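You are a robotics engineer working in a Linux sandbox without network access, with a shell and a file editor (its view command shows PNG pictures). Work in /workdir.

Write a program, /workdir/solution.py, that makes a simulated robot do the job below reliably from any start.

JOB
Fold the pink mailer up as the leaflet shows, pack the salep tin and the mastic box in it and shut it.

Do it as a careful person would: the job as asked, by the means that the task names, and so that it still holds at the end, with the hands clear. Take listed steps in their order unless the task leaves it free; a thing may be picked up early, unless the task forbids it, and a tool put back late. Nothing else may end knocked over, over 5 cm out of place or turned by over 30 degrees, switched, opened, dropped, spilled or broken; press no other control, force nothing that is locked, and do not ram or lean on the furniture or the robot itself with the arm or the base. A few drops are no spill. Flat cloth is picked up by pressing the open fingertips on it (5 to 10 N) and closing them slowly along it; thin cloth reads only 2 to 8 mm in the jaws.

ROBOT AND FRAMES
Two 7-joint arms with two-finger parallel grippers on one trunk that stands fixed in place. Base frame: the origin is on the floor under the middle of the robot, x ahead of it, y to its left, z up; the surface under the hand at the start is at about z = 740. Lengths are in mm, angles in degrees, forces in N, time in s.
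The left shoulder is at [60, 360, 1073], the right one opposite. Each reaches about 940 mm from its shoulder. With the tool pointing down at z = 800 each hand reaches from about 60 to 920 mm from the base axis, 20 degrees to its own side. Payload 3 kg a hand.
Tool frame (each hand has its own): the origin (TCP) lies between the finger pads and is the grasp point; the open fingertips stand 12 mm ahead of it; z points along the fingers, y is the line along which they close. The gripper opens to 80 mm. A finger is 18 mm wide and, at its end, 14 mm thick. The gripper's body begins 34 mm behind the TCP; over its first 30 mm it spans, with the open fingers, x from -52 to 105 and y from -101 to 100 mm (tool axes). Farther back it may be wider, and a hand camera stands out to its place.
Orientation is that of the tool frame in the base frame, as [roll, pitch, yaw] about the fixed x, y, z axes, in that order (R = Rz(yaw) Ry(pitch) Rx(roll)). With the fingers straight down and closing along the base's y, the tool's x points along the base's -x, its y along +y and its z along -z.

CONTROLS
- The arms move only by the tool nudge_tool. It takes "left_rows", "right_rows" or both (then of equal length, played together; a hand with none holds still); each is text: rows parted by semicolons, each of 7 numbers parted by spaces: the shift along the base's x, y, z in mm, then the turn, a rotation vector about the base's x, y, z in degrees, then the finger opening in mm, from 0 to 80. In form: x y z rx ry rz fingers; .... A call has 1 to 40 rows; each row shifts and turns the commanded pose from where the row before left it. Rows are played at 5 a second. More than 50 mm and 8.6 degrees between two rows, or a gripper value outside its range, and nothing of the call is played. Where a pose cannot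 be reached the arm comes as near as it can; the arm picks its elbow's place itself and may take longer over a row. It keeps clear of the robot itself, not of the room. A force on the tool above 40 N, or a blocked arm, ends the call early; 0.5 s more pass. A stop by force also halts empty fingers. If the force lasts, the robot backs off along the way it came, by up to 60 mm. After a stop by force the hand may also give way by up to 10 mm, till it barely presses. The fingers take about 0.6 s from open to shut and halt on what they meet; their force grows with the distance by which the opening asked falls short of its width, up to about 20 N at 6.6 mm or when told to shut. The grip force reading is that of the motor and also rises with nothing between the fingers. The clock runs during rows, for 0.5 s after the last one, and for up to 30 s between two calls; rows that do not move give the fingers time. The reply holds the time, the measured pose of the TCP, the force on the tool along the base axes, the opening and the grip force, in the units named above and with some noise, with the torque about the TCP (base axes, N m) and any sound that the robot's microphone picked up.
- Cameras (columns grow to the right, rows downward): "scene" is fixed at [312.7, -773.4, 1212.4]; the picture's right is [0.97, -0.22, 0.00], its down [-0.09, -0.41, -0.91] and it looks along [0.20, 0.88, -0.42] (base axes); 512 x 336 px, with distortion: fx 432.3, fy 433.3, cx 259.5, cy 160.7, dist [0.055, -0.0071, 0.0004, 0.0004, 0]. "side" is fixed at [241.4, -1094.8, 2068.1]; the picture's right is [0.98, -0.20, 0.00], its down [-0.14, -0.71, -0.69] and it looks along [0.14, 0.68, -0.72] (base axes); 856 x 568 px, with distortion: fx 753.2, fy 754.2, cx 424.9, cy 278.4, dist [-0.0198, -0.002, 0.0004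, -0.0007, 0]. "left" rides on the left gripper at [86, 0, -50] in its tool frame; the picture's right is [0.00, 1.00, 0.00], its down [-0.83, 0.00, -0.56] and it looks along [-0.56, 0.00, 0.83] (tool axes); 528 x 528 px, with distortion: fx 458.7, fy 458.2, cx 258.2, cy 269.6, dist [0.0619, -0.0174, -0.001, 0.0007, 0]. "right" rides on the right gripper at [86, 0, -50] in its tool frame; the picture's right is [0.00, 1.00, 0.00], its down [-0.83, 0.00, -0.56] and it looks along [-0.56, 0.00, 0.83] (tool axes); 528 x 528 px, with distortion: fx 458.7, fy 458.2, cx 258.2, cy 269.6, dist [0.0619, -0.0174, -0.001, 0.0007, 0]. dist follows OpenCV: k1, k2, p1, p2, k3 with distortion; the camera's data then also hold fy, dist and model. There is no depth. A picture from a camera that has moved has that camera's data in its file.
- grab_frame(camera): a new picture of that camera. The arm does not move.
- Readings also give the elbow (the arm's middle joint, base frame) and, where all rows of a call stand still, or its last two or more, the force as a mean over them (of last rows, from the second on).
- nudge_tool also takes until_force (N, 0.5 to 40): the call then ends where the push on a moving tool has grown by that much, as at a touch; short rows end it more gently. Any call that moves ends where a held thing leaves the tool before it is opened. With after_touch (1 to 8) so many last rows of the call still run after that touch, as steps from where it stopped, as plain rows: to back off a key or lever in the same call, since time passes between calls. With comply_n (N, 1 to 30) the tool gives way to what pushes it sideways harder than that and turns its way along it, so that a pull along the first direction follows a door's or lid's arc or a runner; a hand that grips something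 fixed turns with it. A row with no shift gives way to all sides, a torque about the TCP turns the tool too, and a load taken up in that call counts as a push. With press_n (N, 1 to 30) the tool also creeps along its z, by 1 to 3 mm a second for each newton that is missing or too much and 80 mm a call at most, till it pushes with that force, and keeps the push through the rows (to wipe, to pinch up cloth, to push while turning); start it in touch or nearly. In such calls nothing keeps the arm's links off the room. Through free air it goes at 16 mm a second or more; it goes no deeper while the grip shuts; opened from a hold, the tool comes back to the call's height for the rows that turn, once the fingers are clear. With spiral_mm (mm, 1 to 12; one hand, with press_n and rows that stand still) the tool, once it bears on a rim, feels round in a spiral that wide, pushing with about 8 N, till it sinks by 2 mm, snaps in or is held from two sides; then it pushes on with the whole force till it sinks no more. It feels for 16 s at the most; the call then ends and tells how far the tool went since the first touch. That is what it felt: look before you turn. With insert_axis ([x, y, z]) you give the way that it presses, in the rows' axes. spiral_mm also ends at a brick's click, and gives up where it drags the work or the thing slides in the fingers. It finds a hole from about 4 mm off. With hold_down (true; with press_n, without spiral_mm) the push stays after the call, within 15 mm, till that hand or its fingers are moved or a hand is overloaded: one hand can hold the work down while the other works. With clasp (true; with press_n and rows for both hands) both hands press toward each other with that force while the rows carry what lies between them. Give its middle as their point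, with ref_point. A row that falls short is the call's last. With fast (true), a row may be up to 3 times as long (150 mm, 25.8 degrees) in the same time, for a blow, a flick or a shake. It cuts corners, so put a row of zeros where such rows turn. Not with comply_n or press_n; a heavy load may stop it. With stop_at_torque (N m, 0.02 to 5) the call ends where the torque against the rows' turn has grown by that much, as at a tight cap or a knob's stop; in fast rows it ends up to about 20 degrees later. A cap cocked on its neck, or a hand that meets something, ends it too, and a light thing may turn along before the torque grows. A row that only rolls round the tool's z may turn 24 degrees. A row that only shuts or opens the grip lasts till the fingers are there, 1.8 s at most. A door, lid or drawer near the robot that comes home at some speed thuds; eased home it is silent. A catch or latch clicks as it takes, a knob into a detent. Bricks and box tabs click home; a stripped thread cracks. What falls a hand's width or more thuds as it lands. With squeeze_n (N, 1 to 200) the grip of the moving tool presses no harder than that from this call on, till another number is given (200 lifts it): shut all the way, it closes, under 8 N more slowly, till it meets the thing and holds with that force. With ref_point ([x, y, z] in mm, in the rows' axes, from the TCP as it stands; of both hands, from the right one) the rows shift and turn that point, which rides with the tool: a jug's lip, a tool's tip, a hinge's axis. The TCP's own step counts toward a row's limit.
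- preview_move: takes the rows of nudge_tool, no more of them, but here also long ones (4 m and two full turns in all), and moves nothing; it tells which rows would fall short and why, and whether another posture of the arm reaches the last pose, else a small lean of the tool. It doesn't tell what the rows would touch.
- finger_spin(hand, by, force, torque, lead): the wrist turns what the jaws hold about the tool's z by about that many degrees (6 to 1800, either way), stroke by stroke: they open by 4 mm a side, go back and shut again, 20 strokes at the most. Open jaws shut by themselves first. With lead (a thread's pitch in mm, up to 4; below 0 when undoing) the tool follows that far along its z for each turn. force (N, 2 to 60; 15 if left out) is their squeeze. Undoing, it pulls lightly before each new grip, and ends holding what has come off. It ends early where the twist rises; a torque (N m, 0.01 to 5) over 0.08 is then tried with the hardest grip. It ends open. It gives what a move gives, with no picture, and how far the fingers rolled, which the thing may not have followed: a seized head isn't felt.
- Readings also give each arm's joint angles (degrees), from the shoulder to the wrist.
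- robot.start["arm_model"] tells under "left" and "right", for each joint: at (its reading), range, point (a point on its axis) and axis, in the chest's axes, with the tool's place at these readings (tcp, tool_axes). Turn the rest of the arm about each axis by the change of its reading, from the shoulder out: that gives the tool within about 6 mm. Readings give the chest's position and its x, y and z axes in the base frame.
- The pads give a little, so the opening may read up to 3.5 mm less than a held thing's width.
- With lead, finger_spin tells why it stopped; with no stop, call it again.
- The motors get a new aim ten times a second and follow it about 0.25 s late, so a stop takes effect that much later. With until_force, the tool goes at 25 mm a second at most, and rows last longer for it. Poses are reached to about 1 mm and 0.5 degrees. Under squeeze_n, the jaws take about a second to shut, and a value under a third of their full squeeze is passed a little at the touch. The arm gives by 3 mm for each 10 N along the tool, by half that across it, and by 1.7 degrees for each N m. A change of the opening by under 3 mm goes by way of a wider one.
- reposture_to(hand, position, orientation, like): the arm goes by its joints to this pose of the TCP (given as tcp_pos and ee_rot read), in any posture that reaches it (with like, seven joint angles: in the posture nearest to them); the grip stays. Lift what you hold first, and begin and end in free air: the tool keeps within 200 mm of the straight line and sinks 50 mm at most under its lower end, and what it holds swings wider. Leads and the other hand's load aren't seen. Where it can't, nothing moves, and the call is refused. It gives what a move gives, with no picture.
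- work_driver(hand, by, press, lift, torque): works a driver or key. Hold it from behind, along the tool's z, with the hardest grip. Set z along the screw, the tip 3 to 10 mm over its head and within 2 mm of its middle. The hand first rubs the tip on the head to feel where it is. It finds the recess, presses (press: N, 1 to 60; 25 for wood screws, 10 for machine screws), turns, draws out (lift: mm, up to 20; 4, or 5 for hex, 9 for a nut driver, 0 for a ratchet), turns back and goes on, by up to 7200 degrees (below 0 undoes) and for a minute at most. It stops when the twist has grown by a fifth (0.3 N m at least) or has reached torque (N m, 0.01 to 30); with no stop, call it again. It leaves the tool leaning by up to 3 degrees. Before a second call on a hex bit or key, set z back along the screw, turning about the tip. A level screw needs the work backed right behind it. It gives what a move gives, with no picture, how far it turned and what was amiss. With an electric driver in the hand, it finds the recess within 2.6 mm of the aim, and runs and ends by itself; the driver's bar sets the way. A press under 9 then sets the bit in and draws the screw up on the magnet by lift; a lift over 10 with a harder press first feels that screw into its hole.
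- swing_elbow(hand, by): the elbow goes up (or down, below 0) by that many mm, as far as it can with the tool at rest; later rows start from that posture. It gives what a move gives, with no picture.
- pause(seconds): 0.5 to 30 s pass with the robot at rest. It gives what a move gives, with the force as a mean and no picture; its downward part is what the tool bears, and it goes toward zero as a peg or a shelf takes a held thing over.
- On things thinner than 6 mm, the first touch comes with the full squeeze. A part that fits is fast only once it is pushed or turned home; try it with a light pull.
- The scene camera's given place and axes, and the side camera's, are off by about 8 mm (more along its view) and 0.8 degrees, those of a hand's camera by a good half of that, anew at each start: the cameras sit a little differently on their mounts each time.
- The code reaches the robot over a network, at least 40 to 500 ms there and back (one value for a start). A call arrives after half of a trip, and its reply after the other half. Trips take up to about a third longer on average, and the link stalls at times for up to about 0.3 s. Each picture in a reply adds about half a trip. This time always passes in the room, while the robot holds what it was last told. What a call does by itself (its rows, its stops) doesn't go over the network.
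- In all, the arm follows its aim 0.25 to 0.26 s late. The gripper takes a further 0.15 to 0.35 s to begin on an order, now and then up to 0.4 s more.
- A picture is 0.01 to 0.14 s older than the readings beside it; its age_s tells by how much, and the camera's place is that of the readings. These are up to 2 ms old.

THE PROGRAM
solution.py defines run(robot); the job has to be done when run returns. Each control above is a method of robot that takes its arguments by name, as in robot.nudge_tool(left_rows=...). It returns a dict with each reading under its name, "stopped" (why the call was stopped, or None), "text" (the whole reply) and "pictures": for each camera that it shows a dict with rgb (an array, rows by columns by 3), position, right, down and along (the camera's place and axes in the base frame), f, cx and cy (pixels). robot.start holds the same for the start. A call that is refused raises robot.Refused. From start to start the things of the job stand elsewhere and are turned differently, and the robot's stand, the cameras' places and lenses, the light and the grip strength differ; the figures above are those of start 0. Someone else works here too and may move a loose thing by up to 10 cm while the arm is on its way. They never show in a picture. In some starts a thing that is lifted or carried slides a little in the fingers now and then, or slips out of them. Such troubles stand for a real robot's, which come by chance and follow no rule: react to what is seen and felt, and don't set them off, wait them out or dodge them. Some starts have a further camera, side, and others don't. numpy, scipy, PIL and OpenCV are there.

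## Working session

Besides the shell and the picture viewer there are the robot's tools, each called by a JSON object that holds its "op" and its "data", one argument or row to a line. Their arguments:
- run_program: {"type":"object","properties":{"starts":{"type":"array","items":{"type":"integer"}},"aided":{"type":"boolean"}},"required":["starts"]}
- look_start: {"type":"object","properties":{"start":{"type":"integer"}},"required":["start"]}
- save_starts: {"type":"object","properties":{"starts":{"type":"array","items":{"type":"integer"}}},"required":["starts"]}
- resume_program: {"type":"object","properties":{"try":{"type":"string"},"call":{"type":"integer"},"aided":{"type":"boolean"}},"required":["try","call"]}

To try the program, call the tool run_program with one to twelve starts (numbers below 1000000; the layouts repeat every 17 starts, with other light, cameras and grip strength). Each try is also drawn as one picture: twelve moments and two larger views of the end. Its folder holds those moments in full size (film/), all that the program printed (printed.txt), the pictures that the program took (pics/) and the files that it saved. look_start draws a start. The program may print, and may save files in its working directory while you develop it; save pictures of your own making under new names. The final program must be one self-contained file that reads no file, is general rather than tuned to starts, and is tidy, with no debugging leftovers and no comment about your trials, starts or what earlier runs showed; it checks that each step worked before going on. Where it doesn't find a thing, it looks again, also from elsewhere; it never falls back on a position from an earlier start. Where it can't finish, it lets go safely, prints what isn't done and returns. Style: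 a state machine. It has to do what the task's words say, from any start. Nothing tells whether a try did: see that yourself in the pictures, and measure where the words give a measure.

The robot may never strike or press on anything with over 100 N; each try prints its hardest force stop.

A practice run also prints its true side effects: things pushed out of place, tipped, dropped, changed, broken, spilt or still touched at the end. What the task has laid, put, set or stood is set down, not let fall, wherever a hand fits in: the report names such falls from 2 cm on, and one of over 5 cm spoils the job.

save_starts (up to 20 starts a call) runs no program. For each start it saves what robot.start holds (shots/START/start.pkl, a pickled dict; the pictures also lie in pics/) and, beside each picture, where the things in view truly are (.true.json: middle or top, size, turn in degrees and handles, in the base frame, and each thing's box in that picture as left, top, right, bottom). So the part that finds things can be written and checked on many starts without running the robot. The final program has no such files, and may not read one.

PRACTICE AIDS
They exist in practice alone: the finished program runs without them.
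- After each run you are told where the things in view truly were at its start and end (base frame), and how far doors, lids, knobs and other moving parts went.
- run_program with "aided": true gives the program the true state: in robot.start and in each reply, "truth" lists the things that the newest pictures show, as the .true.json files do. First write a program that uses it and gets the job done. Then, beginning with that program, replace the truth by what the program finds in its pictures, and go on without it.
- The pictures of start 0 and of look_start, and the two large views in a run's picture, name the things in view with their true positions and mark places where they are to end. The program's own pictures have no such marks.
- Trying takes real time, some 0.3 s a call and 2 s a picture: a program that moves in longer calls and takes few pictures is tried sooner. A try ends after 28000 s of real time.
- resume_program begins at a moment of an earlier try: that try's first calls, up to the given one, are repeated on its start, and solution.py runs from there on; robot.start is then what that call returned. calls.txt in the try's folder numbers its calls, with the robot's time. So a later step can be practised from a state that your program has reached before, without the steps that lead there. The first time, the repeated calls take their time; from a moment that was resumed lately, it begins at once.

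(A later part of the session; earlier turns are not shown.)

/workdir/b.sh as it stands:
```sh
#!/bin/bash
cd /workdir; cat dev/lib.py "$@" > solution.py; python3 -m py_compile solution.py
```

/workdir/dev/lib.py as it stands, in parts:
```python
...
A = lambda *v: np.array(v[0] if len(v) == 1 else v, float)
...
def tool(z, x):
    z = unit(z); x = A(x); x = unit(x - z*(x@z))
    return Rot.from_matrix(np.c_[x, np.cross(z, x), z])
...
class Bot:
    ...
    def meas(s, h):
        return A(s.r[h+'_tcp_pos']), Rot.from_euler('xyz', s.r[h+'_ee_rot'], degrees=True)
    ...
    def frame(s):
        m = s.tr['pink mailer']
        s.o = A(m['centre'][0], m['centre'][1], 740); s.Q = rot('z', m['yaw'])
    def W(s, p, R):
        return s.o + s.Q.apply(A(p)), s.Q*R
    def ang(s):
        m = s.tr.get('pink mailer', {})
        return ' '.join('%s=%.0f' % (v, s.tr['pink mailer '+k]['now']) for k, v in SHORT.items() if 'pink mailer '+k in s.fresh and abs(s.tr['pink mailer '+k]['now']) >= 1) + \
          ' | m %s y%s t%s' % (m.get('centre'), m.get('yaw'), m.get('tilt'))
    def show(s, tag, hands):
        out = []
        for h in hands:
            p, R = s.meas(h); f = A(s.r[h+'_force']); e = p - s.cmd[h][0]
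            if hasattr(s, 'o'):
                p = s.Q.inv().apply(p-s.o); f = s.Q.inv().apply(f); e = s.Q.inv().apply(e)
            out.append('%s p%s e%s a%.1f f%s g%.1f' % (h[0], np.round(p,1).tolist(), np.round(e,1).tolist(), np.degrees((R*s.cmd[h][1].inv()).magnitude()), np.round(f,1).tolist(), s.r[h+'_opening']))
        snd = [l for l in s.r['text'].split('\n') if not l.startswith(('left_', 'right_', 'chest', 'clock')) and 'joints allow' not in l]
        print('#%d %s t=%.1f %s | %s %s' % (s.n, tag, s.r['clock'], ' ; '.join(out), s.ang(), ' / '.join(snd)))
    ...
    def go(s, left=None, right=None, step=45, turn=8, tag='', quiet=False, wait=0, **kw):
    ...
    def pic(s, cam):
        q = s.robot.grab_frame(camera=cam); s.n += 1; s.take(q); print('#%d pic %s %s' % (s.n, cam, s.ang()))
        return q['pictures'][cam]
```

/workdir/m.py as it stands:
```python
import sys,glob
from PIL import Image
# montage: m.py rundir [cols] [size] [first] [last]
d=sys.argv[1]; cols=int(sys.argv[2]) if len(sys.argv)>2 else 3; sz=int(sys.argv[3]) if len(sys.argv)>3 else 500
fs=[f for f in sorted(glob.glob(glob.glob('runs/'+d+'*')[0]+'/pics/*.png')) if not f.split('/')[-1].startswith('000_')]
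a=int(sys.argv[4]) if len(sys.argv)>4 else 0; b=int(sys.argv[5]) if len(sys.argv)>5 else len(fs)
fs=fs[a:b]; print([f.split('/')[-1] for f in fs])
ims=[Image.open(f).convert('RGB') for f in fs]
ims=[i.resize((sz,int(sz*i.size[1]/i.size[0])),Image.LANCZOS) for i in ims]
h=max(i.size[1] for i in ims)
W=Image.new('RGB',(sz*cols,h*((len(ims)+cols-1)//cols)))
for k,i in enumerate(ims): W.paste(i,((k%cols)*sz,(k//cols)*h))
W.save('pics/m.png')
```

View /workdir/pics/m.png

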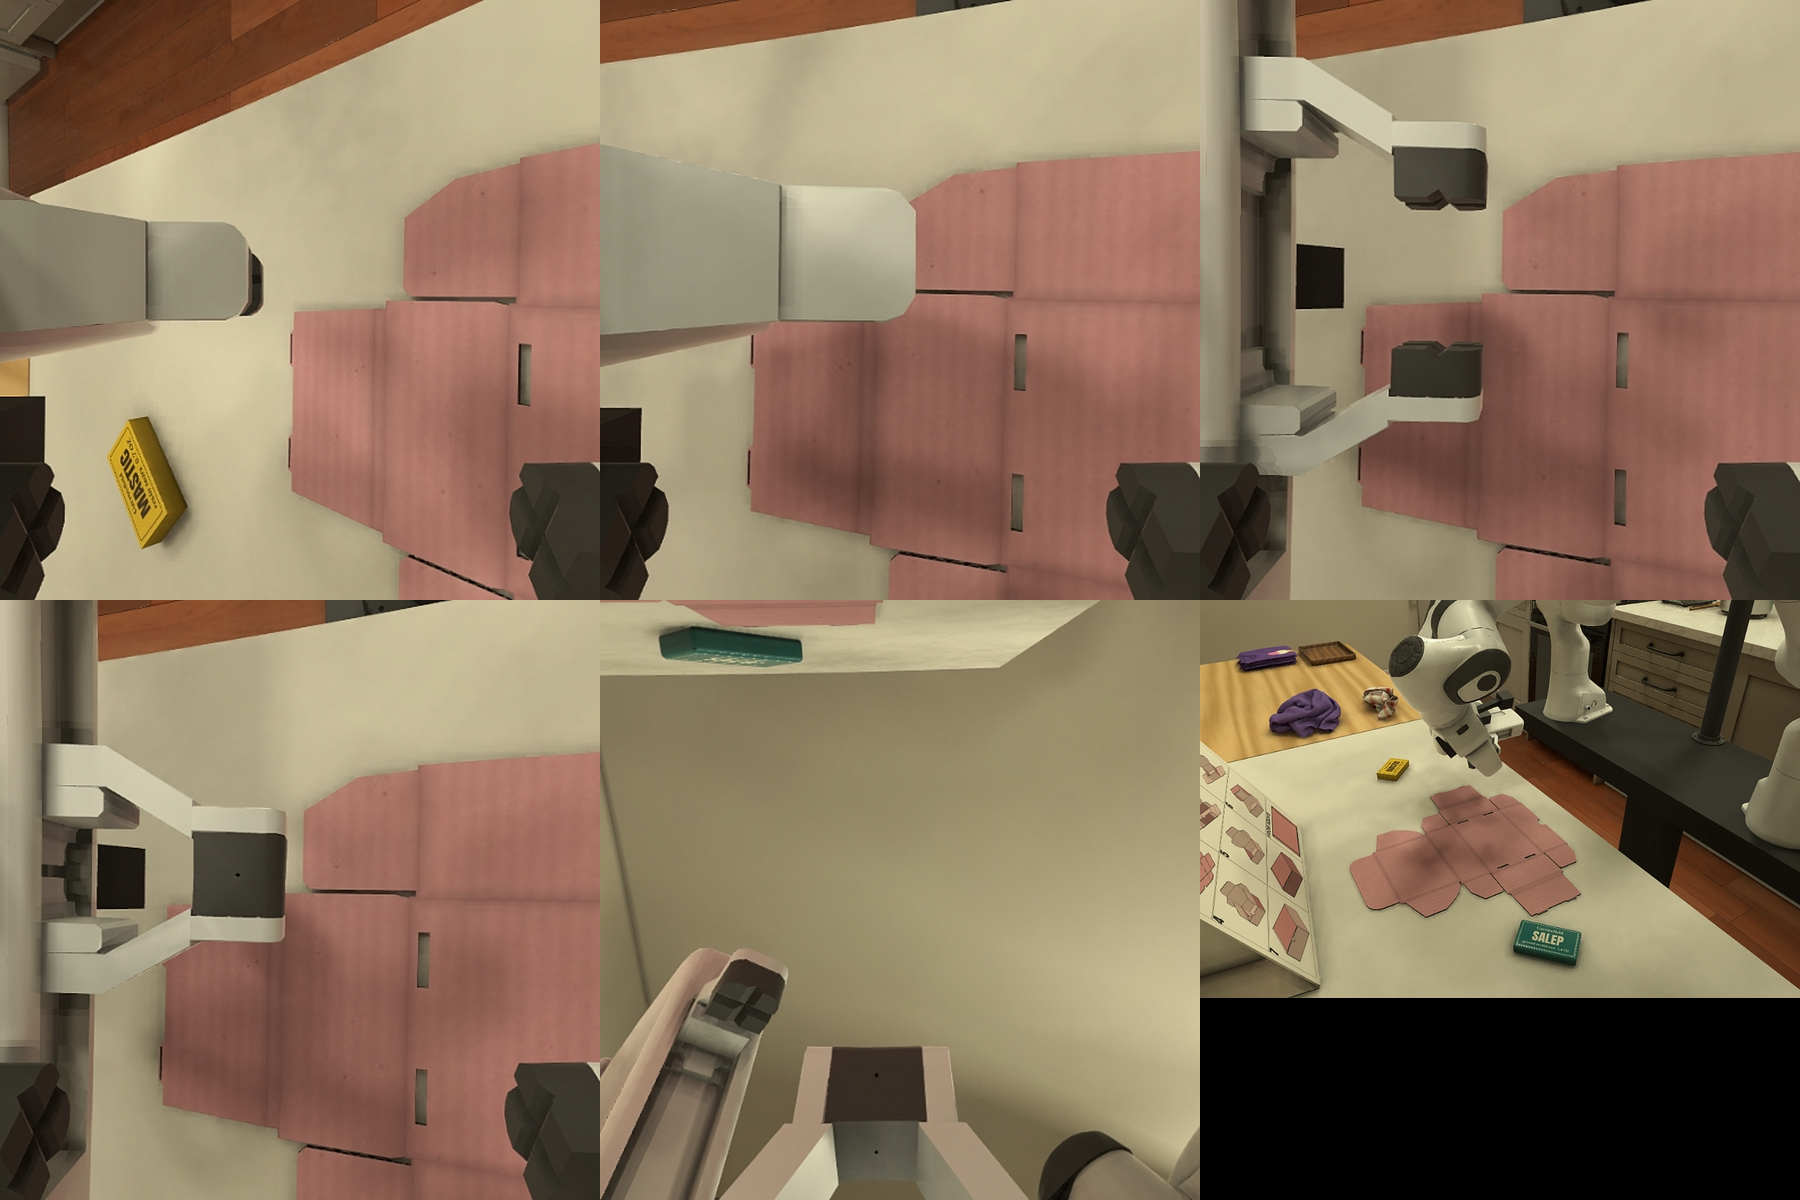

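```bash
cd /workdir; cat > dev/e2.py <<'E'
def run(robot):
    b = Bot(robot); b.frame(); W = b.W
    # mailer frame: x right, y back
    RL = tool([1,0,-1],[-1,0,0])     # left hand leans left, camera ... 
    RL = tool([1,0,-1],[0,-1,0])     # y axis in the lean plane
    RL = tool([1,0,-1],[1,0,1])      # camera on top
    RR = tool([-0.577,0,-1],[-1,0,1])
    for h,R in (('left',RL),('right',RR)):
        print(h, (b.Q*R).as_euler('xyz',degrees=True))
    RL = tool([1,0,-1],[-1,0,-1])
    RL = tool([0.8,0,-1],[0,-1,0])
    RR = tool([0,0,-1],[-1,0,0])
    b.go(left=[W([-75,30,120],RL)+(0,)], right=[W([70,-135,120],RR)+(0,)])
    b.go(left=[W([-75,30,30],RL)], right=[W([70,-135,22],RR)], step=25)
    b.go(left=[W([-75,30,5],RL)], step=3, until_force=3, tag='touch L')
    b.go(left=[b.cmd['left']], wait=2, tag='still')
    p,R=b.cmd['left']; b.go(left=[(p+[0,0,-4],R)], wait=2, tag='press')
    b.go(left=[b.cmd['left']], wait=2, tag='still')
    b.go(right=[W([70,-135,5],RR)], step=2, until_force=3, tag='touch R')
    b.go(right=[b.cmd['right']], wait=2, tag='still')
    b.show('L',['left'])
    b.pic('side')
E
./b.sh dev/e2.py
```

```text
(no output)
```

{"op": "run_program", "data": {
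  "starts": [16],
  "aided": true
}}

```text
start 16: the program ran to its end; ended at 17 s after 9 calls; force stops 1, the hardest at 40 N; side effects: parcel left inner is still touched; picture: runs/004_start16/film.png
truly, at the start (base frame, mm): pink mailer middle [585.0, 81.0, 741.0], turned -91.0 degrees; salep tin middle [654.0, 350.0, 748.0], turned 132.0 degrees; pink mailer inside top [589.0, 81.0, 743.0], turned -91.0 degrees; mastic box middle [658.0, -283.0, 748.0], turned -135.0 degrees; pink mailer left inner wall middle [589.0, 262.0, 741.0], turned to 0.0 degrees (shut 90.0, open 0.0); pink mailer right inner wall middle [580.0, -101.0, 741.0], turned to 0.0 degrees (shut 90.0, open 0.0); pink mailer left wall top middle [588.0, 231.0, 741.0], turned to 0.0 degrees (shut 90.0, open 0.0); pink mailer right wall top middle [581.0, -69.0, 741.0], turned to 0.0 degrees (shut 90.0, open 0.0); pink mailer right front ear middle [498.0, -27.0, 741.0], turned to -0.0 degrees (shut 90.0, open 0.0); pink mailer left outer wall middle [587.0, 198.0, 741.0], turned to -0.0 degrees (shut 90.0, open 0.0); pink mailer right outer wall middle [582.0, -37.0, 741.0], turned to -0.0 degrees (shut 90.0, open 0.0); pink mailer left front ear middle [503.0, 193.0, 741.0], turned to -0.0 degrees (shut 90.0, open 0.0); pink mailer left back ear middle [671.0, 189.0, 741.0], turned to 0.0 degrees (shut 90.0, open 0.0); pink mailer right back ear middle [666.0, -31.0, 741.0], turned to 0.0 degrees (shut 90.0, open 0.0); pink mailer left lid wing middle [757.0, 175.0, 741.0], turned to 0.0 degrees (shut 90.0, open 0.0); pink mailer front wall middle [499.0, 83.0, 741.0], turned to 0.0 degrees (shut 90.0, open 0.0)
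truly, at the end (base frame, mm): pink mailer middle [585.0, 81.0, 742.0], turned -91.0 degrees; salep tin middle [654.0, 350.0, 748.0], turned 132.0 degrees; mastic box middle [658.0, -283.0, 748.0], turned -135.0 degrees; pink mailer left outer wall middle [588.0, 199.0, 742.0], turned to 0.1 degrees (shut 90.0, open 0.0); pink mailer right front ear middle [498.0, -26.0, 742.0], turned to 0.0 degrees (shut 90.0, open 0.0); pink mailer left back ear middle [672.0, 189.0, 742.0], turned to -0.0 degrees (shut 90.0, open 0.0); pink mailer front wall middle [500.0, 83.0, 742.0], turned to -0.0 degrees (shut 90.0, open 0.0); pink mailer left wall top middle [588.0, 231.0, 742.0], turned to -0.7 degrees (shut 90.0, open 0.0); pink mailer back wall middle [670.0, 79.0, 742.0], turned to 0.0 degrees (shut 90.0, open 0.0); pink mailer left inner wall middle [589.0, 263.0, 741.0], turned to 0.7 degrees (shut 90.0, open 0.0); pink mailer left front ear middle [503.0, 193.0, 742.0], turned to -0.0 degrees (shut 90.0, open 0.0); pink mailer right outer wall middle [582.0, -36.0, 742.0], turned to 0.0 degrees (shut 90.0, open 0.0); pink mailer left lid wing middle [757.0, 176.0, 742.0], turned to -0.0 degrees (shut 90.0, open 0.0); pink mailer right wall top middle [581.0, -68.0, 742.0], turned to -0.0 degrees (shut 90.0, open 0.0); pink mailer lid middle [754.0, 77.0, 742.0], turned to 0.0 degrees (shut 90.0, open 0.0); pink mailer right inner wall middle [581.0, -100.0, 742.0], turned to -0.0 degrees (shut 90.0, open 0.0)
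truly, parts that move: pink mailer left inner wall turns from 90 (shut) to 0 (open) degrees: 0 at the start, 0 to 1 on the way, 0.7 at the end; pink mailer right inner wall turns from 90 (shut) to 0 (open) degrees: 0 at the start, 0 to 0 on the way, -0 at the end; pink mailer left wall top turns from 90 (shut) to 0 (open) degrees: 0 at the start, -1 to 0 on the way, -0.7 at the end; pink mailer right wall top turns from 90 (shut) to 0 (open) degrees: 0 at the start, 0 to 0 on the way, -0 at the end; pink mailer right front ear turns from 90 (shut) to 0 (open) degrees: -0 at the start, -0 to -0 on the way, 0 at the end; pink mailer left outer wall turns from 90 (shut) to 0 (open) degrees: -0 at the start, -0 to 0.1 on the way, 0.1 at the end; pink mailer right outer wall turns from 90 (shut) to 0 (open) degrees: -0 at the start, -0 to 0.1 on the way, 0 at the end; pink mailer left front ear turns from 90 (shut) to 0 (open) degrees: -0 at the start, -0 to -0 on the way, -0 at the end
left [180. -45. -91.]
right [180.         -29.98494601  89.        ]
#1  t=4.1 l p[-73.9, 30.3, 119.5] e[1.1, 0.3, -0.5] a0.3 f[1.3, 0.4, 0.6] g0.1 ; r p[71.4, -132.6, 121.8] e[1.4, 2.4, 1.8] a0.2 f[-0.2, -0.9, 0.5] g0.3 |  | m [585.0, 81.0, 741.0] y-91.0 t0 
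#2  t=6.0 l p[-73.9, 31.8, 33.5] e[1.1, 1.8, 3.5] a0.6 f[0.4, 0.7, -0.2] g8.1 ; r p[68.1, -133.1, 24.9] e[-1.9, 1.9, 2.9] a0.2 f[-0.2, 0.2, 0.0] g0.3 | lt=-1 li=1 | m [585.0, 81.0, 742.0] y-91.0 t0 stops so far: 1, the hardest at 40 N / stopped in row 4 (left hand): the force on the tool passed its limit at 40 N (the readings are from after the stop); the commanded pose is now the measured one
#3 touch L t=7.3 l p[-74.1, 31.8, 33.5] e[0.9, 1.8, 28.5] a0.5 f[0.6, -0.6, 1.1] g0.1 |  | m [585.0, 81.0, 742.0] y-91.0 t0 stops so far: 1, the hardest at 40 N / stopped in row 2 (left hand): the force on the tool changed by as much as was asked; the commanded pose now lies on the row's line, as far along as the tool got
#4 still t=8.8 l p[-74.1, 31.8, 33.6] e[0.0, 0.0, 0.1] a0.5 f[-0.5, -0.8, 0.9] g0.1 |  | m [585.0, 81.0, 742.0] y-91.0 t0 stops so far: 1, the hardest at 40 N
#5 press t=10.2 l p[-73.8, 32.1, 32.1] e[0.3, 0.3, 2.6] a1.3 f[0.0, -1.4, 7.0] g0.1 |  | m [585.0, 81.0, 742.0] y-91.0 t0 stops so far: 1, the hardest at 40 N
#6 still t=11.7 l p[-73.8, 32.2, 32.0] e[0.3, 0.4, 2.5] a1.4 f[0.2, -1.3, 7.6] g0.1 |  | m [585.0, 81.0, 742.0] y-91.0 t0 stops so far: 1, the hardest at 40 N
#7 touch R t=14.5 r p[69.0, -134.8, 12.4] e[-1.0, 0.2, 7.4] a0.2 f[0.4, -0.5, -0.4] g0.3 |  | m [585.0, 81.0, 742.0] y-91.0 t0 stops so far: 1, the hardest at 40 N / stopped in row 10 (right hand): the force on the tool changed by as much as was asked; the commanded pose now lies on the row's line, as far along as the tool got
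#8 still t=15.9 r p[68.9, -134.7, 12.4] e[-0.1, 0.1, 0.0] a0.2 f[-0.9, -0.1, 0.4] g0.3 |  | m [585.0, 81.0, 742.0] y-91.0 t0 stops so far: 1, the hardest at 40 N
#8 L t=15.9 l p[-73.8, 32.2, 32.1] e[0.3, 0.4, 2.6] a1.4 f[0.8, 0.5, 1.0] g0.1 |  | m [585.0, 81.0, 742.0] y-91.0 t0 stops so far: 1, the hardest at 40 N
#9 pic side  | m [585.0, 81.0, 742.0] y-91.0 t0
```

```bash
cd /workdir; cat >> dev/lib.py <<'E'
def lean(az, deg):
    """camera side points to azimuth az (deg, mailer frame); the hand leans away from it by deg"""
    d = A(np.cos(np.radians(az)), np.sin(np.radians(az)), 0); s, c = np.sin(np.radians(deg)), np.cos(np.radians(deg))
    return tool(d*s+A(0,0,-c), d*c+A(0,0,s))
E
cat > dev/e2.py <<'E'
def run(robot):
    b = Bot(robot); b.frame(); W = b.W
    RL = lean(0, 35); RR = lean(180, 30)
    b.go(left=[W([-70,20,120],RL)+(0,)], right=[W([70,-135,120],RR)+(0,)])
    b.go(left=[W([-70,20,22],RL)], right=[W([70,-135,22],RR)], step=25)
    b.go(left=[b.cmd['left']]*8, press_n=15, hold_down=True, insert_axis=[0,0,-1], tag='hold')
    b.go(right=[W([70,-135,5],RR)], step=2, until_force=3, tag='touch R')
    z0 = b.meas('right')[0][2]-740+0.3
    b.go(right=[W([70,-135,z0],RR)], wait=2, tag='still')
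    b.show('L',['left'])
    b.go(right=[W([70,-120,z0],RR)], step=1, until_force=3, tag='edge')
    y0 = b.Q.inv().apply(b.meas('right')[0]-b.o)[1]
    r = 58; c = 1.5
    def P(th, c=c):
        t = np.radians(th); return W([70, y0+r-(r-c)*np.cos(t), z0+(r-c)*np.sin(t)], RR)
    b.go(right=[P(0)], wait=2, tag='pre')
    last = 0
    for th in (5,10,20,30,45,60,75,90):
        b.go(right=[P(t) for t in np.arange(last+2.5, th+0.1, 2.5)], wait=2, tag='th%d'%th); last = th
    b.show('L',['left'])
    b.pic('side'); b.pic('left'); b.pic('right')
    p,R = b.cmd['right']; b.go(right=[(p+[0,0,40],R)], step=5, wait=2, tag='off')
    b.go(right=[b.cmd['right']], wait=20, tag='later')
E
./b.sh dev/e2.py
```

```text
(no output)
```

{"op": "run_program", "data": {
  "starts": [16],
  "aided": true
}}

```text
start 16: the program ran to its end; ended at 41 s after 20 calls; force stops 1, the hardest at 40 N; side effects: parcel is still touched; picture: runs/005_start16/film.png
truly, at the start (base frame, mm): pink mailer middle [585.0, 81.0, 741.0], turned -91.0 degrees; salep tin middle [654.0, 350.0, 748.0], turned 132.0 degrees; pink mailer inside top [589.0, 81.0, 743.0], turned -91.0 degrees; mastic box middle [658.0, -283.0, 748.0], turned -135.0 degrees; pink mailer left inner wall middle [589.0, 262.0, 741.0], turned to 0.0 degrees (shut 90.0, open 0.0); pink mailer right inner wall middle [580.0, -101.0, 741.0], turned to 0.0 degrees (shut 90.0, open 0.0); pink mailer left wall top middle [588.0, 231.0, 741.0], turned to 0.0 degrees (shut 90.0, open 0.0); pink mailer right wall top middle [581.0, -69.0, 741.0], turned to 0.0 degrees (shut 90.0, open 0.0); pink mailer right front ear middle [498.0, -27.0, 741.0], turned to -0.0 degrees (shut 90.0, open 0.0);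 pink mailer left outer wall middle [587.0, 198.0, 741.0], turned to -0.0 degrees (shut 90.0, open 0.0); pink mailer right outer wall middle [582.0, -37.0, 741.0], turned to -0.0 degrees (shut 90.0, open 0.0); pink mailer left front ear middle [503.0, 193.0, 741.0], turned to -0.0 degrees (shut 90.0, open 0.0); pink mailer left back ear middle [671.0, 189.0, 741.0], turned to 0.0 degrees (shut 90.0, open 0.0); pink mailer right back ear middle [666.0, -31.0, 741.0], turned to 0.0 degrees (shut 90.0, open 0.0); pink mailer left lid wing middle [757.0, 175.0, 741.0], turned to 0.0 degrees (shut 90.0, open 0.0); pink mailer front wall middle [499.0, 83.0, 741.0], turned to 0.0 degrees (shut 90.0, open 0.0)
truly, at the end (base frame, mm): pink mailer middle [587.0, 81.0, 741.0], turned -91.0 degrees; salep tin middle [654.0, 350.0, 748.0], turned 132.0 degrees; pink mailer inside top [591.0, 80.0, 743.0], turned -91.0 degrees; mastic box middle [658.0, -283.0, 748.0], turned -135.0 degrees; pink mailer left outer wall middle [589.0, 198.0, 742.0], turned to 0.0 degrees (shut 90.0, open 0.0); pink mailer left back ear middle [673.0, 188.0, 742.0], turned to 0.0 degrees (shut 90.0, open 0.0); pink mailer left wall top middle [590.0, 230.0, 742.0], turned to -0.0 degrees (shut 90.0, open 0.0); pink mailer back wall middle [672.0, 79.0, 741.0], turned to -0.0 degrees (shut 90.0, open 0.0); pink mailer left front ear middle [505.0, 192.0, 742.0], turned to 0.0 degrees (shut 90.0, open 0.0); pink mailer left inner wall middle [591.0, 262.0, 742.0], turned to -0.0 degrees (shut 90.0, open 0.0); pink mailer right front ear middle [500.0, -27.0, 742.0], turned to 0.0 degrees (shut 90.0, open 0.0); pink mailer front wall middle [502.0, 83.0, 742.0], turned to 0.0 degrees (shut 90.0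, open 0.0); pink mailer right outer wall middle [584.0, -37.0, 742.0], turned to 0.0 degrees (shut 90.0, open 0.0); pink mailer left lid wing middle [759.0, 175.0, 742.0], turned to 0.0 degrees (shut 90.0, open 0.0); pink mailer right wall top middle [583.0, -69.0, 742.0], turned to -0.0 degrees (shut 90.0, open 0.0); pink mailer lid middle [756.0, 77.0, 741.0], turned to 0.0 degrees (shut 90.0, open 0.0)
truly, parts that move: pink mailer left inner wall turns from 90 (shut) to 0 (open) degrees: 0 at the start, 0 to 0 on the way, -0 at the end; pink mailer right inner wall turns from 90 (shut) to 0 (open) degrees: 0 at the start, 0 to 0 on the way, -0 at the end; pink mailer left wall top turns from 90 (shut) to 0 (open) degrees: 0 at the start, 0 to 0 on the way, -0 at the end; pink mailer right wall top turns from 90 (shut) to 0 (open) degrees: 0 at the start, 0 to 0 on the way, -0 at the end; pink mailer right front ear turns from 90 (shut) to 0 (open) degrees: -0 at the start, -0 to -0 on the way, 0 at the end; pink mailer left outer wall turns from 90 (shut) to 0 (open) degrees: -0 at the start, -0 to -0 on the way, 0 at the end; pink mailer right outer wall turns from 90 (shut) to 0 (open) degrees: -0 at the start, -0 to -0 on the way, 0 at the end; pink mailer left front ear turns from 90 (shut) to 0 (open) degrees: -0 at the start, -0 to -0 on the way, 0 at the end
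, -134.7, 15.2] e[0.1, -14.7, -0.3] a0.3 f[0.7, -0.4, 0.3] g0.3 |  | m [585.0, 81.0, 741.0] y-91.0 t0 stopped in row 4 (right hand): the force on the tool changed by as much as was asked; the commanded pose now lies on the row's line, as far along as the tool got
#7 pre t=13.7 r p[70.5, -134.2, 15.2] e[0.5, -1.0, -0.3] a0.3 f[0.3, 0.2, 0.4] g6.0 |  | m [585.0, 81.0, 741.0] y-91.0 t0 stops so far: 1, the hardest at 40 N / stopped in row 2 (right hand): the force on the tool passed its limit at 40 N (the readings are from after the stop); the commanded pose is now the measured one
#8 th5 t=15.8 r p[70.3, -132.8, 20.6] e[0.3, 0.2, 0.2] a0.1 f[0.1, 0.6, 0.9] g0.1 |  | m [586.0, 81.0, 741.0] y-91.0 t0 stops so far: 1, the hardest at 40 N
#9 th10 t=17.5 r p[69.9, -131.4, 24.4] e[-0.1, 0.9, -0.9] a0.1 f[-0.7, -0.0, 0.1] g0.1 |  | m [586.0, 81.0, 741.0] y-91.0 t0 stops so far: 1, the hardest at 40 N
#10 th20 t=19.6 r p[69.6, -128.8, 35.2] e[-0.4, 1.0, 0.4] a0.1 f[-0.2, -0.9, 0.4] g0.1 |  | m [586.0, 81.0, 741.0] y-91.0 t0 stops so far: 1, the hardest at 40 N
#11 th30 t=21.6 r p[70.2, -125.6, 44.0] e[0.2, 0.0, 0.2] a0.1 f[-0.3, 0.6, -0.5] g0.1 |  | m [586.0, 81.0, 741.0] y-91.0 t0 stops so far: 1, the hardest at 40 N
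#12 th45 t=24.2 r p[70.3, -116.0, 55.8] e[0.3, 0.7, 0.3] a0.1 f[-0.7, -0.1, 0.2] g0.1 |  | m [587.0, 81.0, 741.0] y-91.0 t0 stops so far: 1, the hardest at 40 N
#13 th60 t=26.6 r p[68.9, -104.4, 64.9] e[-1.1, 0.5, 0.5] a0.1 f[-0.3, -0.1, -0.6] g0.1 |  | m [587.0, 81.0, 741.0] y-91.0 t0 stops so far: 1, the hardest at 40 N
#14 th75 t=29.1 r p[69.2, -89.8, 69.5] e[-0.8, 1.5, -0.6] a0.1 f[-0.5, -0.1, 0.2] g0.1 |  | m [587.0, 81.0, 741.0] y-91.0 t0 stops so far: 1, the hardest at 40 N
#15 th90 t=31.5 r p[69.5, -76.4, 71.5] e[-0.5, 0.3, -0.5] a0.1 f[0.0, -0.5, -0.2] g0.1 |  | m [587.0, 81.0, 741.0] y-91.0 t0 stops so far: 1, the hardest at 40 N
#15 L t=31.5 l p[-69.6, 23.4, 18.1] e[-0.1, 0.5, 0.4] a0.2 f[0.4, 0.4, 0.2] g0.1 |  | m [587.0, 81.0, 741.0] y-91.0 t0 stops so far: 1, the hardest at 40 N
#16 pic side  | m [587.0, 81.0, 741.0] y-91.0 t0
#17 pic left  | m [587.0, 81.0, 741.0] y-91.0 t0
#18 pic right  | m [587.0, 81.0, 741.0] y-91.0 t0
#19 off t=35.9 r p[70.3, -75.2, 112.2] e[0.3, 1.5, 0.2] a0.1 f[0.1, -0.1, 0.6] g0.1 |  | m [587.0, 81.0, 741.0] y-91.0 t0 stops so far: 1, the hardest at 40 N
#20 later t=40.9 r p[70.3, -75.2, 112.2] e[0.3, 1.5, 0.2] a0.1 f[0.2, -0.1, 0.4] g0.1 |  | m [587.0, 81.0, 741.0] y-91.0 t0 stops so far: 1, the hardest at 40 N
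```

```bash
cd /workdir; head -8 runs/005*/printed.txt; python3 m.py 005 3 600
```

```text
#1  t=3.2 l p[-69.3, 21.9, 120.1] e[0.7, 1.9, 0.1] a0.2 f[1.4, 0.2, 1.2] g0.1 ; r p[71.1, -132.3, 121.8] e[1.1, 2.7, 1.8] a0.4 f[-0.2, -1.2, 0.8] g0.3 |  | m [585.0, 81.0, 741.0] y-91.0 t0 
#2  t=4.8 l p[-69.6, 22.5, 21.6] e[0.4, 2.5, -0.4] a0.1 f[0.6, 0.4, -0.2] g0.1 ; r p[68.0, -133.5, 21.4] e[-2.0, 1.5, -0.6] a0.3 f[-0.2, -0.3, 0.3] g0.3 |  | m [585.0, 81.0, 741.0] y-91.0 t0 
#3 hold t=7.3 l p[-69.5, 22.9, 17.7] e[0.5, 2.9, -4.3] a0.1 f[-0.8, -5.3, 14.2] g0.1 |  | m [585.0, 81.0, 741.0] y-91.0 t0 
#4 touch R t=9.4 r p[70.0, -134.5, 15.2] e[-0.0, 0.5, 10.2] a0.3 f[0.0, -0.1, 0.7] g0.3 |  | m [585.0, 81.0, 741.0] y-91.0 t0 stopped in row 6 (right hand): the force on the tool changed by as much as was asked; the commanded pose now lies on the row's line, as far along as the tool got
#5 still t=10.9 r p[70.0, -134.4, 15.3] e[-0.0, 0.6, -0.2] a0.3 f[-0.4, 0.6, 0.6] g0.3 |  | m [585.0, 81.0, 741.0] y-91.0 t0 
#5 L t=10.9 l p[-69.5, 23.0, 17.8] e[-0.0, 0.1, 0.1] a0.1 f[-0.1, -4.8, 14.7] g0.1 |  | m [585.0, 81.0, 741.0] y-91.0 t0 
#6 edge t=12.5 r p[70.1, -134.7, 15.2] e[0.1, -14.7, -0.3] a0.3 f[0.7, -0.4, 0.3] g0.3 |  | m [585.0, 81.0, 741.0] y-91.0 t0 stopped in row 4 (right hand): the force on the tool changed by as much as was asked; the commanded pose now lies on the row's line, as far along as the tool got
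#7 pre t=13.7 r p[70.5, -134.2, 15.2] e[0.5, -1.0, -0.3] a0.3 f[0.3, 0.2, 0.4] g6.0 |  | m [585.0, 81.0, 741.0] y-91.0 t0 stops so far: 1, the hardest at 40 N / stopped in row 2 (right hand): the force on the tool passed its limit at 40 N (the readings are from after the stop); the commanded pose is now the measured one
['020_side.png', '022_left.png', '023_right.png']
```

View /workdir/pics/m.png

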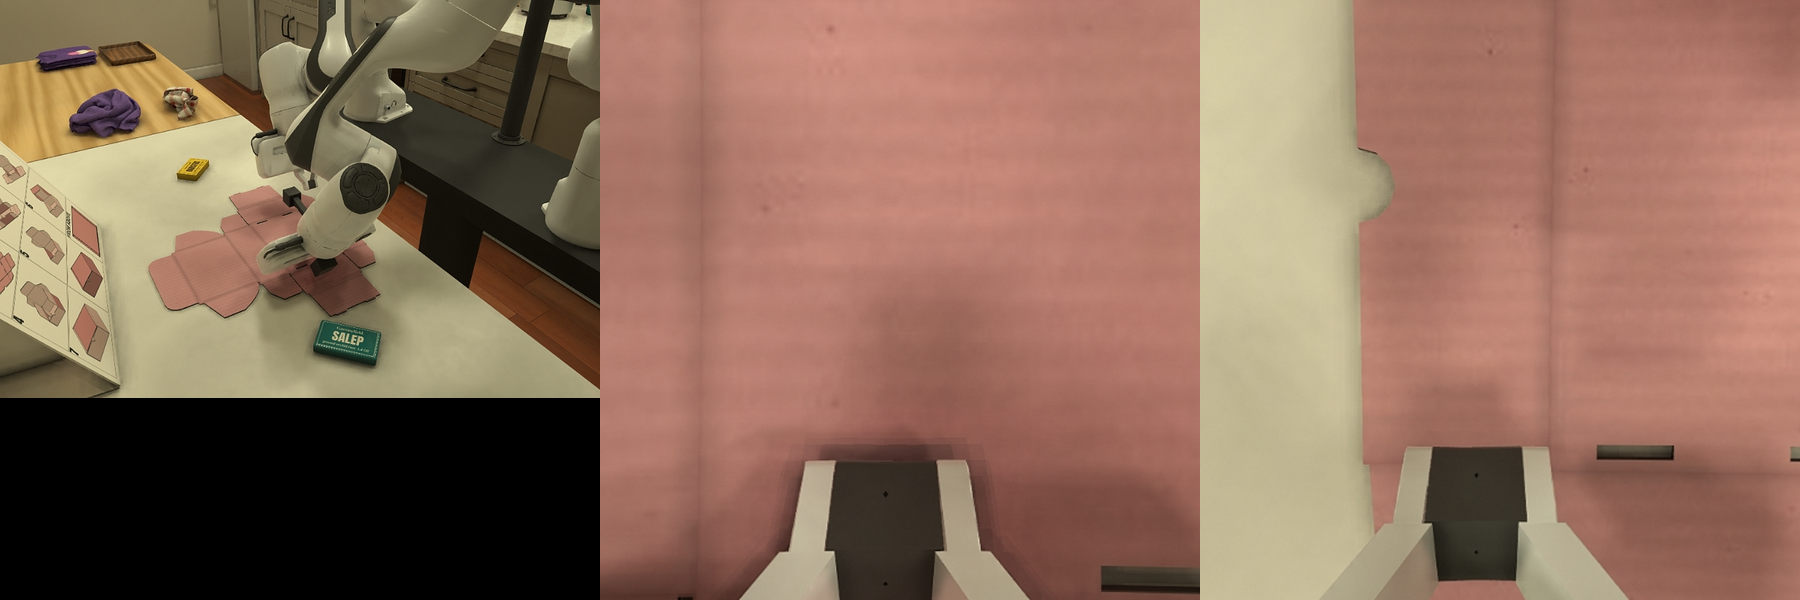

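```bash
cd /workdir; python3 - <<'E'
s=open('dev/e2.py').read()
s=s.replace("z0 = b.meas('right')[0][2]-740+0.3","z0 = b.meas('right')[0][2]-740+1.0\n    b.go(right=[W([70,-135,z0+4],RR)], tag='up')")
s=s.replace("    b.pic('side'); b.pic('left'); b.pic('right')\n","    b.pic('right')\n")
open('dev/e2.py','w').write(s)
E
./b.sh dev/e2.py
```

```text
(no output)
```

{"op": "run_program", "data": {
  "starts": [16],
  "aided": true
}}

```text
start 16: the program ran to its end; ended at 42 s after 19 calls; force stops 0; side effects: parcel is still touched; picture: runs/006_start16/film.png
truly, at the start (base frame, mm): pink mailer middle [585.0, 81.0, 741.0], turned -91.0 degrees; salep tin middle [654.0, 350.0, 748.0], turned 132.0 degrees; pink mailer inside top [589.0, 81.0, 743.0], turned -91.0 degrees; mastic box middle [658.0, -283.0, 748.0], turned -135.0 degrees; pink mailer left inner wall middle [589.0, 262.0, 741.0], turned to 0.0 degrees (shut 90.0, open 0.0); pink mailer right inner wall middle [580.0, -101.0, 741.0], turned to 0.0 degrees (shut 90.0, open 0.0); pink mailer left wall top middle [588.0, 231.0, 741.0], turned to 0.0 degrees (shut 90.0, open 0.0); pink mailer right wall top middle [581.0, -69.0, 741.0], turned to 0.0 degrees (shut 90.0, open 0.0); pink mailer right front ear middle [498.0, -27.0, 741.0], turned to -0.0 degrees (shut 90.0, open 0.0); pink mailer left outer wall middle [587.0, 198.0, 741.0], turned to -0.0 degrees (shut 90.0, open 0.0); pink mailer right outer wall middle [582.0, -37.0, 741.0], turned to -0.0 degrees (shut 90.0, open 0.0); pink mailer left front ear middle [503.0, 193.0, 741.0], turned to -0.0 degrees (shut 90.0, open 0.0); pink mailer left back ear middle [671.0, 189.0, 741.0], turned to 0.0 degrees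 (shut 90.0, open 0.0); pink mailer right back ear middle [666.0, -31.0, 741.0], turned to 0.0 degrees (shut 90.0, open 0.0); pink mailer left lid wing middle [757.0, 175.0, 741.0], turned to 0.0 degrees (shut 90.0, open 0.0); pink mailer front wall middle [499.0, 83.0, 741.0], turned to 0.0 degrees (shut 90.0, open 0.0)
truly, at the end (base frame, mm): pink mailer middle [587.0, 81.0, 741.0], turned -91.0 degrees; salep tin middle [654.0, 350.0, 748.0], turned 132.0 degrees; pink mailer inside top [591.0, 81.0, 743.0], turned -91.0 degrees; mastic box middle [658.0, -283.0, 748.0], turned -135.0 degrees; pink mailer left outer wall middle [589.0, 198.0, 742.0], turned to 0.0 degrees (shut 90.0, open 0.0); pink mailer left back ear middle [673.0, 189.0, 742.0], turned to 0.0 degrees (shut 90.0, open 0.0); pink mailer left wall top middle [589.0, 230.0, 742.0], turned to -0.0 degrees (shut 90.0, open 0.0); pink mailer back wall middle [673.0, 79.0, 741.0], turned to 0.0 degrees (shut 90.0, open 0.0); pink mailer left front ear middle [505.0, 192.0, 742.0], turned to 0.0 degrees (shut 90.0, open 0.0); pink mailer left inner wall middle [590.0, 262.0, 742.0], turned to -0.0 degrees (shut 90.0, open 0.0); pink mailer right front ear middle [501.0, -28.0, 742.0], turned to 0.0 degrees (shut 90.0, open 0.0); pink mailer front wall middle [502.0, 82.0, 742.0], turned to 0.6 degrees (shut 90.0, open 0.0); pink mailer right outer wall middle [585.0, -37.0, 742.0], turned to -0.0 degrees (shut 90.0, open 0.0); pink mailer left lid wing middle [759.0, 176.0, 741.0], turned to 0.0 degrees (shut 90.0, open 0.0); pink mailer right wall top middle [585.0, -69.0, 742.0], turned to -0.0 degrees (shut 90.0, open 0.0); pink mailer lid middle [757.0, 78.0, 742.0], turned to -0.0 degrees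 (shut 90.0, open 0.0)
truly, parts that move: pink mailer left inner wall turns from 90 (shut) to 0 (open) degrees: 0 at the start, 0 to 0 on the way, -0 at the end; pink mailer right inner wall turns from 90 (shut) to 0 (open) degrees: 0 at the start, 0 to 0 on the way, -0 at the end; pink mailer left wall top turns from 90 (shut) to 0 (open) degrees: 0 at the start, 0 to 0 on the way, -0 at the end; pink mailer right wall top turns from 90 (shut) to 0 (open) degrees: 0 at the start, 0 to 0 on the way, -0 at the end; pink mailer right front ear turns from 90 (shut) to 0 (open) degrees: -0 at the start, -0 to -0 on the way, 0 at the end; pink mailer left outer wall turns from 90 (shut) to 0 (open) degrees: -0 at the start, -0 to -0 on the way, 0 at the end; pink mailer right outer wall turns from 90 (shut) to 0 (open) degrees: -0 at the start, -0 to -0 on the way, -0 at the end; pink mailer left front ear turns from 90 (shut) to 0 (open) degrees: -0 at the start, -0 to -0 on the way, 0 at the end
0 
#4 touch R t=9.4 r p[69.5, -134.7, 15.3] e[-0.5, 0.3, 10.3] a0.3 f[0.0, -0.1, 0.7] g0.3 |  | m [585.0, 81.0, 741.0] y-91.0 t0 stopped in row 6 (right hand): the force on the tool changed by as much as was asked; the commanded pose now lies on the row's line, as far along as the tool got
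#5 up t=10.5 r p[70.0, -134.1, 19.5] e[-0.0, 0.9, -0.8] a0.3 f[-0.3, 0.6, 0.5] g0.3 |  | m [585.0, 81.0, 741.0] y-91.0 t0 
#6 still t=11.9 r p[70.4, -135.3, 15.2] e[0.4, -0.3, -1.1] a0.3 f[0.6, 0.8, -0.1] g0.3 |  | m [585.0, 81.0, 741.0] y-91.0 t0 
#6 L t=11.9 l p[-69.3, 23.0, 17.8] e[-0.0, 0.2, 0.1] a0.2 f[-0.8, -4.5, 14.0] g0.1 |  | m [585.0, 81.0, 741.0] y-91.0 t0 
#7 edge t=15.2 r p[70.8, -128.0, 16.4] e[0.8, -8.0, 0.1] a0.3 f[0.7, 0.5, 0.8] g0.3 |  | m [586.0, 81.0, 741.0] y-91.0 t0 stopped in row 12 (right hand): the force on the tool changed by as much as was asked; the commanded pose now lies on the row's line, as far along as the tool got
#8 pre t=16.6 r p[70.4, -126.7, 16.1] e[0.4, -0.2, -0.2] a0.2 f[0.8, -2.9, -0.4] g0.3 |  | m [586.0, 81.0, 741.0] y-91.0 t0 
#9 th5 t=18.3 r p[70.4, -125.3, 19.3] e[0.4, 1.0, -1.9] a0.2 f[1.8, -2.3, -0.4] g0.3 | F=3 | m [587.0, 81.0, 741.0] y-91.0 t0 
#10 th10 t=19.9 r p[69.5, -124.7, 25.9] e[-0.5, 0.9, -0.2] a0.3 f[0.3, 0.6, -0.2] g0.3 |  | m [587.0, 81.0, 741.0] y-91.0 t0 
#11 th20 t=22.0 r p[70.2, -122.6, 35.3] e[0.2, 0.5, -0.3] a0.3 f[0.1, -0.1, 0.7] g0.3 |  | m [587.0, 81.0, 741.0] y-91.0 t0 
#12 th30 t=24.0 r p[70.2, -118.8, 44.6] e[0.2, 0.1, 0.1] a0.3 f[0.1, 0.3, 0.3] g0.3 |  | m [587.0, 81.0, 741.0] y-91.0 t0 
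#13 th45 t=26.4 r p[68.9, -109.0, 56.0] e[-1.1, 0.9, -0.3] a0.3 f[-0.6, -0.5, 0.4] g0.3 |  | m [587.0, 81.0, 741.0] y-91.0 t0 
#14 th60 t=28.9 r p[69.6, -96.5, 64.6] e[-0.4, 1.7, -0.6] a0.3 f[0.0, -0.4, -0.2] g0.3 |  | m [587.0, 81.0, 741.0] y-91.0 t0 
#15 th75 t=31.3 r p[69.6, -84.1, 69.4] e[-0.4, 0.5, -1.5] a0.3 f[-0.1, 0.2, -0.5] g0.3 |  | m [587.0, 81.0, 741.0] y-91.0 t0 
#16 th90 t=33.8 r p[68.5, -68.7, 72.9] e[-1.5, 1.3, 0.1] a0.3 f[-0.3, 0.1, -0.7] g0.3 |  | m [587.0, 81.0, 741.0] y-91.0 t0 
#16 L t=33.8 l p[-69.3, 24.3, 17.9] e[-0.0, 1.5, 0.2] a0.4 f[1.0, -0.3, 17.0] g0.1 |  | m [587.0, 81.0, 741.0] y-91.0 t0 
#17 pic right  | m [587.0, 81.0, 741.0] y-91.0 t0
#18 off t=37.1 r p[68.5, -69.0, 113.6] e[-1.5, 1.0, 0.8] a0.3 f[-0.7, -0.1, 1.0] g0.3 |  | m [587.0, 81.0, 741.0] y-91.0 t0 
#19 later t=42.2 r p[68.5, -68.9, 113.5] e[-1.5, 1.1, 0.7] a0.3 f[0.8, 0.7, -0.1] g0.3 |  | m [587.0, 81.0, 741.0] y-91.0 t0
```

```bash
cd /workdir; head -12 runs/006*/printed.txt | cut -c1-220
```

```text
#1  t=3.2 l p[-69.3, 21.9, 120.1] e[0.7, 1.9, 0.1] a0.2 f[1.4, 0.2, 1.2] g0.1 ; r p[71.1, -132.3, 121.8] e[1.1, 2.7, 1.8] a0.4 f[-0.2, -1.2, 0.8] g0.3 |  | m [585.0, 81.0, 741.0] y-91.0 t0 
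#2  t=4.8 l p[-69.4, 22.3, 21.7] e[0.6, 2.3, -0.3] a0.1 f[0.6, 0.4, -0.2] g0.1 ; r p[68.0, -133.4, 21.5] e[-2.0, 1.6, -0.5] a0.3 f[-0.1, -0.2, 0.2] g0.3 |  | m [585.0, 81.0, 741.0] y-91.0 t0 
#3 hold t=7.3 l p[-69.3, 22.8, 17.7] e[0.7, 2.8, -4.3] a0.1 f[-0.8, -5.5, 14.1] g0.1 |  | m [585.0, 81.0, 741.0] y-91.0 t0 
#4 touch R t=9.4 r p[69.5, -134.7, 15.3] e[-0.5, 0.3, 10.3] a0.3 f[0.0, -0.1, 0.7] g0.3 |  | m [585.0, 81.0, 741.0] y-91.0 t0 stopped in row 6 (right hand): the force on the tool changed by as much as was asked; the comm
#5 up t=10.5 r p[70.0, -134.1, 19.5] e[-0.0, 0.9, -0.8] a0.3 f[-0.3, 0.6, 0.5] g0.3 |  | m [585.0, 81.0, 741.0] y-91.0 t0 
#6 still t=11.9 r p[70.4, -135.3, 15.2] e[0.4, -0.3, -1.1] a0.3 f[0.6, 0.8, -0.1] g0.3 |  | m [585.0, 81.0, 741.0] y-91.0 t0 
#6 L t=11.9 l p[-69.3, 23.0, 17.8] e[-0.0, 0.2, 0.1] a0.2 f[-0.8, -4.5, 14.0] g0.1 |  | m [585.0, 81.0, 741.0] y-91.0 t0 
#7 edge t=15.2 r p[70.8, -128.0, 16.4] e[0.8, -8.0, 0.1] a0.3 f[0.7, 0.5, 0.8] g0.3 |  | m [586.0, 81.0, 741.0] y-91.0 t0 stopped in row 12 (right hand): the force on the tool changed by as much as was asked; the command
#8 pre t=16.6 r p[70.4, -126.7, 16.1] e[0.4, -0.2, -0.2] a0.2 f[0.8, -2.9, -0.4] g0.3 |  | m [586.0, 81.0, 741.0] y-91.0 t0 
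#9 th5 t=18.3 r p[70.4, -125.3, 19.3] e[0.4, 1.0, -1.9] a0.2 f[1.8, -2.3, -0.4] g0.3 | F=3 | m [587.0, 81.0, 741.0] y-91.0 t0 
#10 th10 t=19.9 r p[69.5, -124.7, 25.9] e[-0.5, 0.9, -0.2] a0.3 f[0.3, 0.6, -0.2] g0.3 |  | m [587.0, 81.0, 741.0] y-91.0 t0 
#11 th20 t=22.0 r p[70.2, -122.6, 35.3] e[0.2, 0.5, -0.3] a0.3 f[0.1, -0.1, 0.7] g0.3 |  | m [587.0, 81.0, 741.0] y-91.0 t0 
```

```bash
cd /workdir; python3 - <<'E'
s=open('dev/lib.py').read()
s=s.replace("snd = [l for","snd = [l[:60] for")
s=s.replace("""' | m %s y%s t%s' % (m.get('centre'), m.get('yaw'), m.get('tilt'))""","""' | m %s y%d t%s' % ([int(v) for v in m.get('centre')], m.get('yaw'), m.get('tilt'))""")
s=s.replace("np.round(p,1).tolist(), np.round(e,1).tolist()","fm(p), fm(e)").replace("np.round(f,1).tolist()","fm(f)")
s=s.replace("SHORT =","fm = lambda v: '['+' '.join('%.1f' % x for x in v)+']'\nSHORT =")
open('dev/lib.py','w').write(s)
s=open('dev/e2.py').read()
s=s.replace("c = 1.5","c = 5").replace("press_n=15","press_n=22")
open('dev/e2.py','w').write(s)
E
./b.sh dev/e2.py
```

```text
(no output)
```

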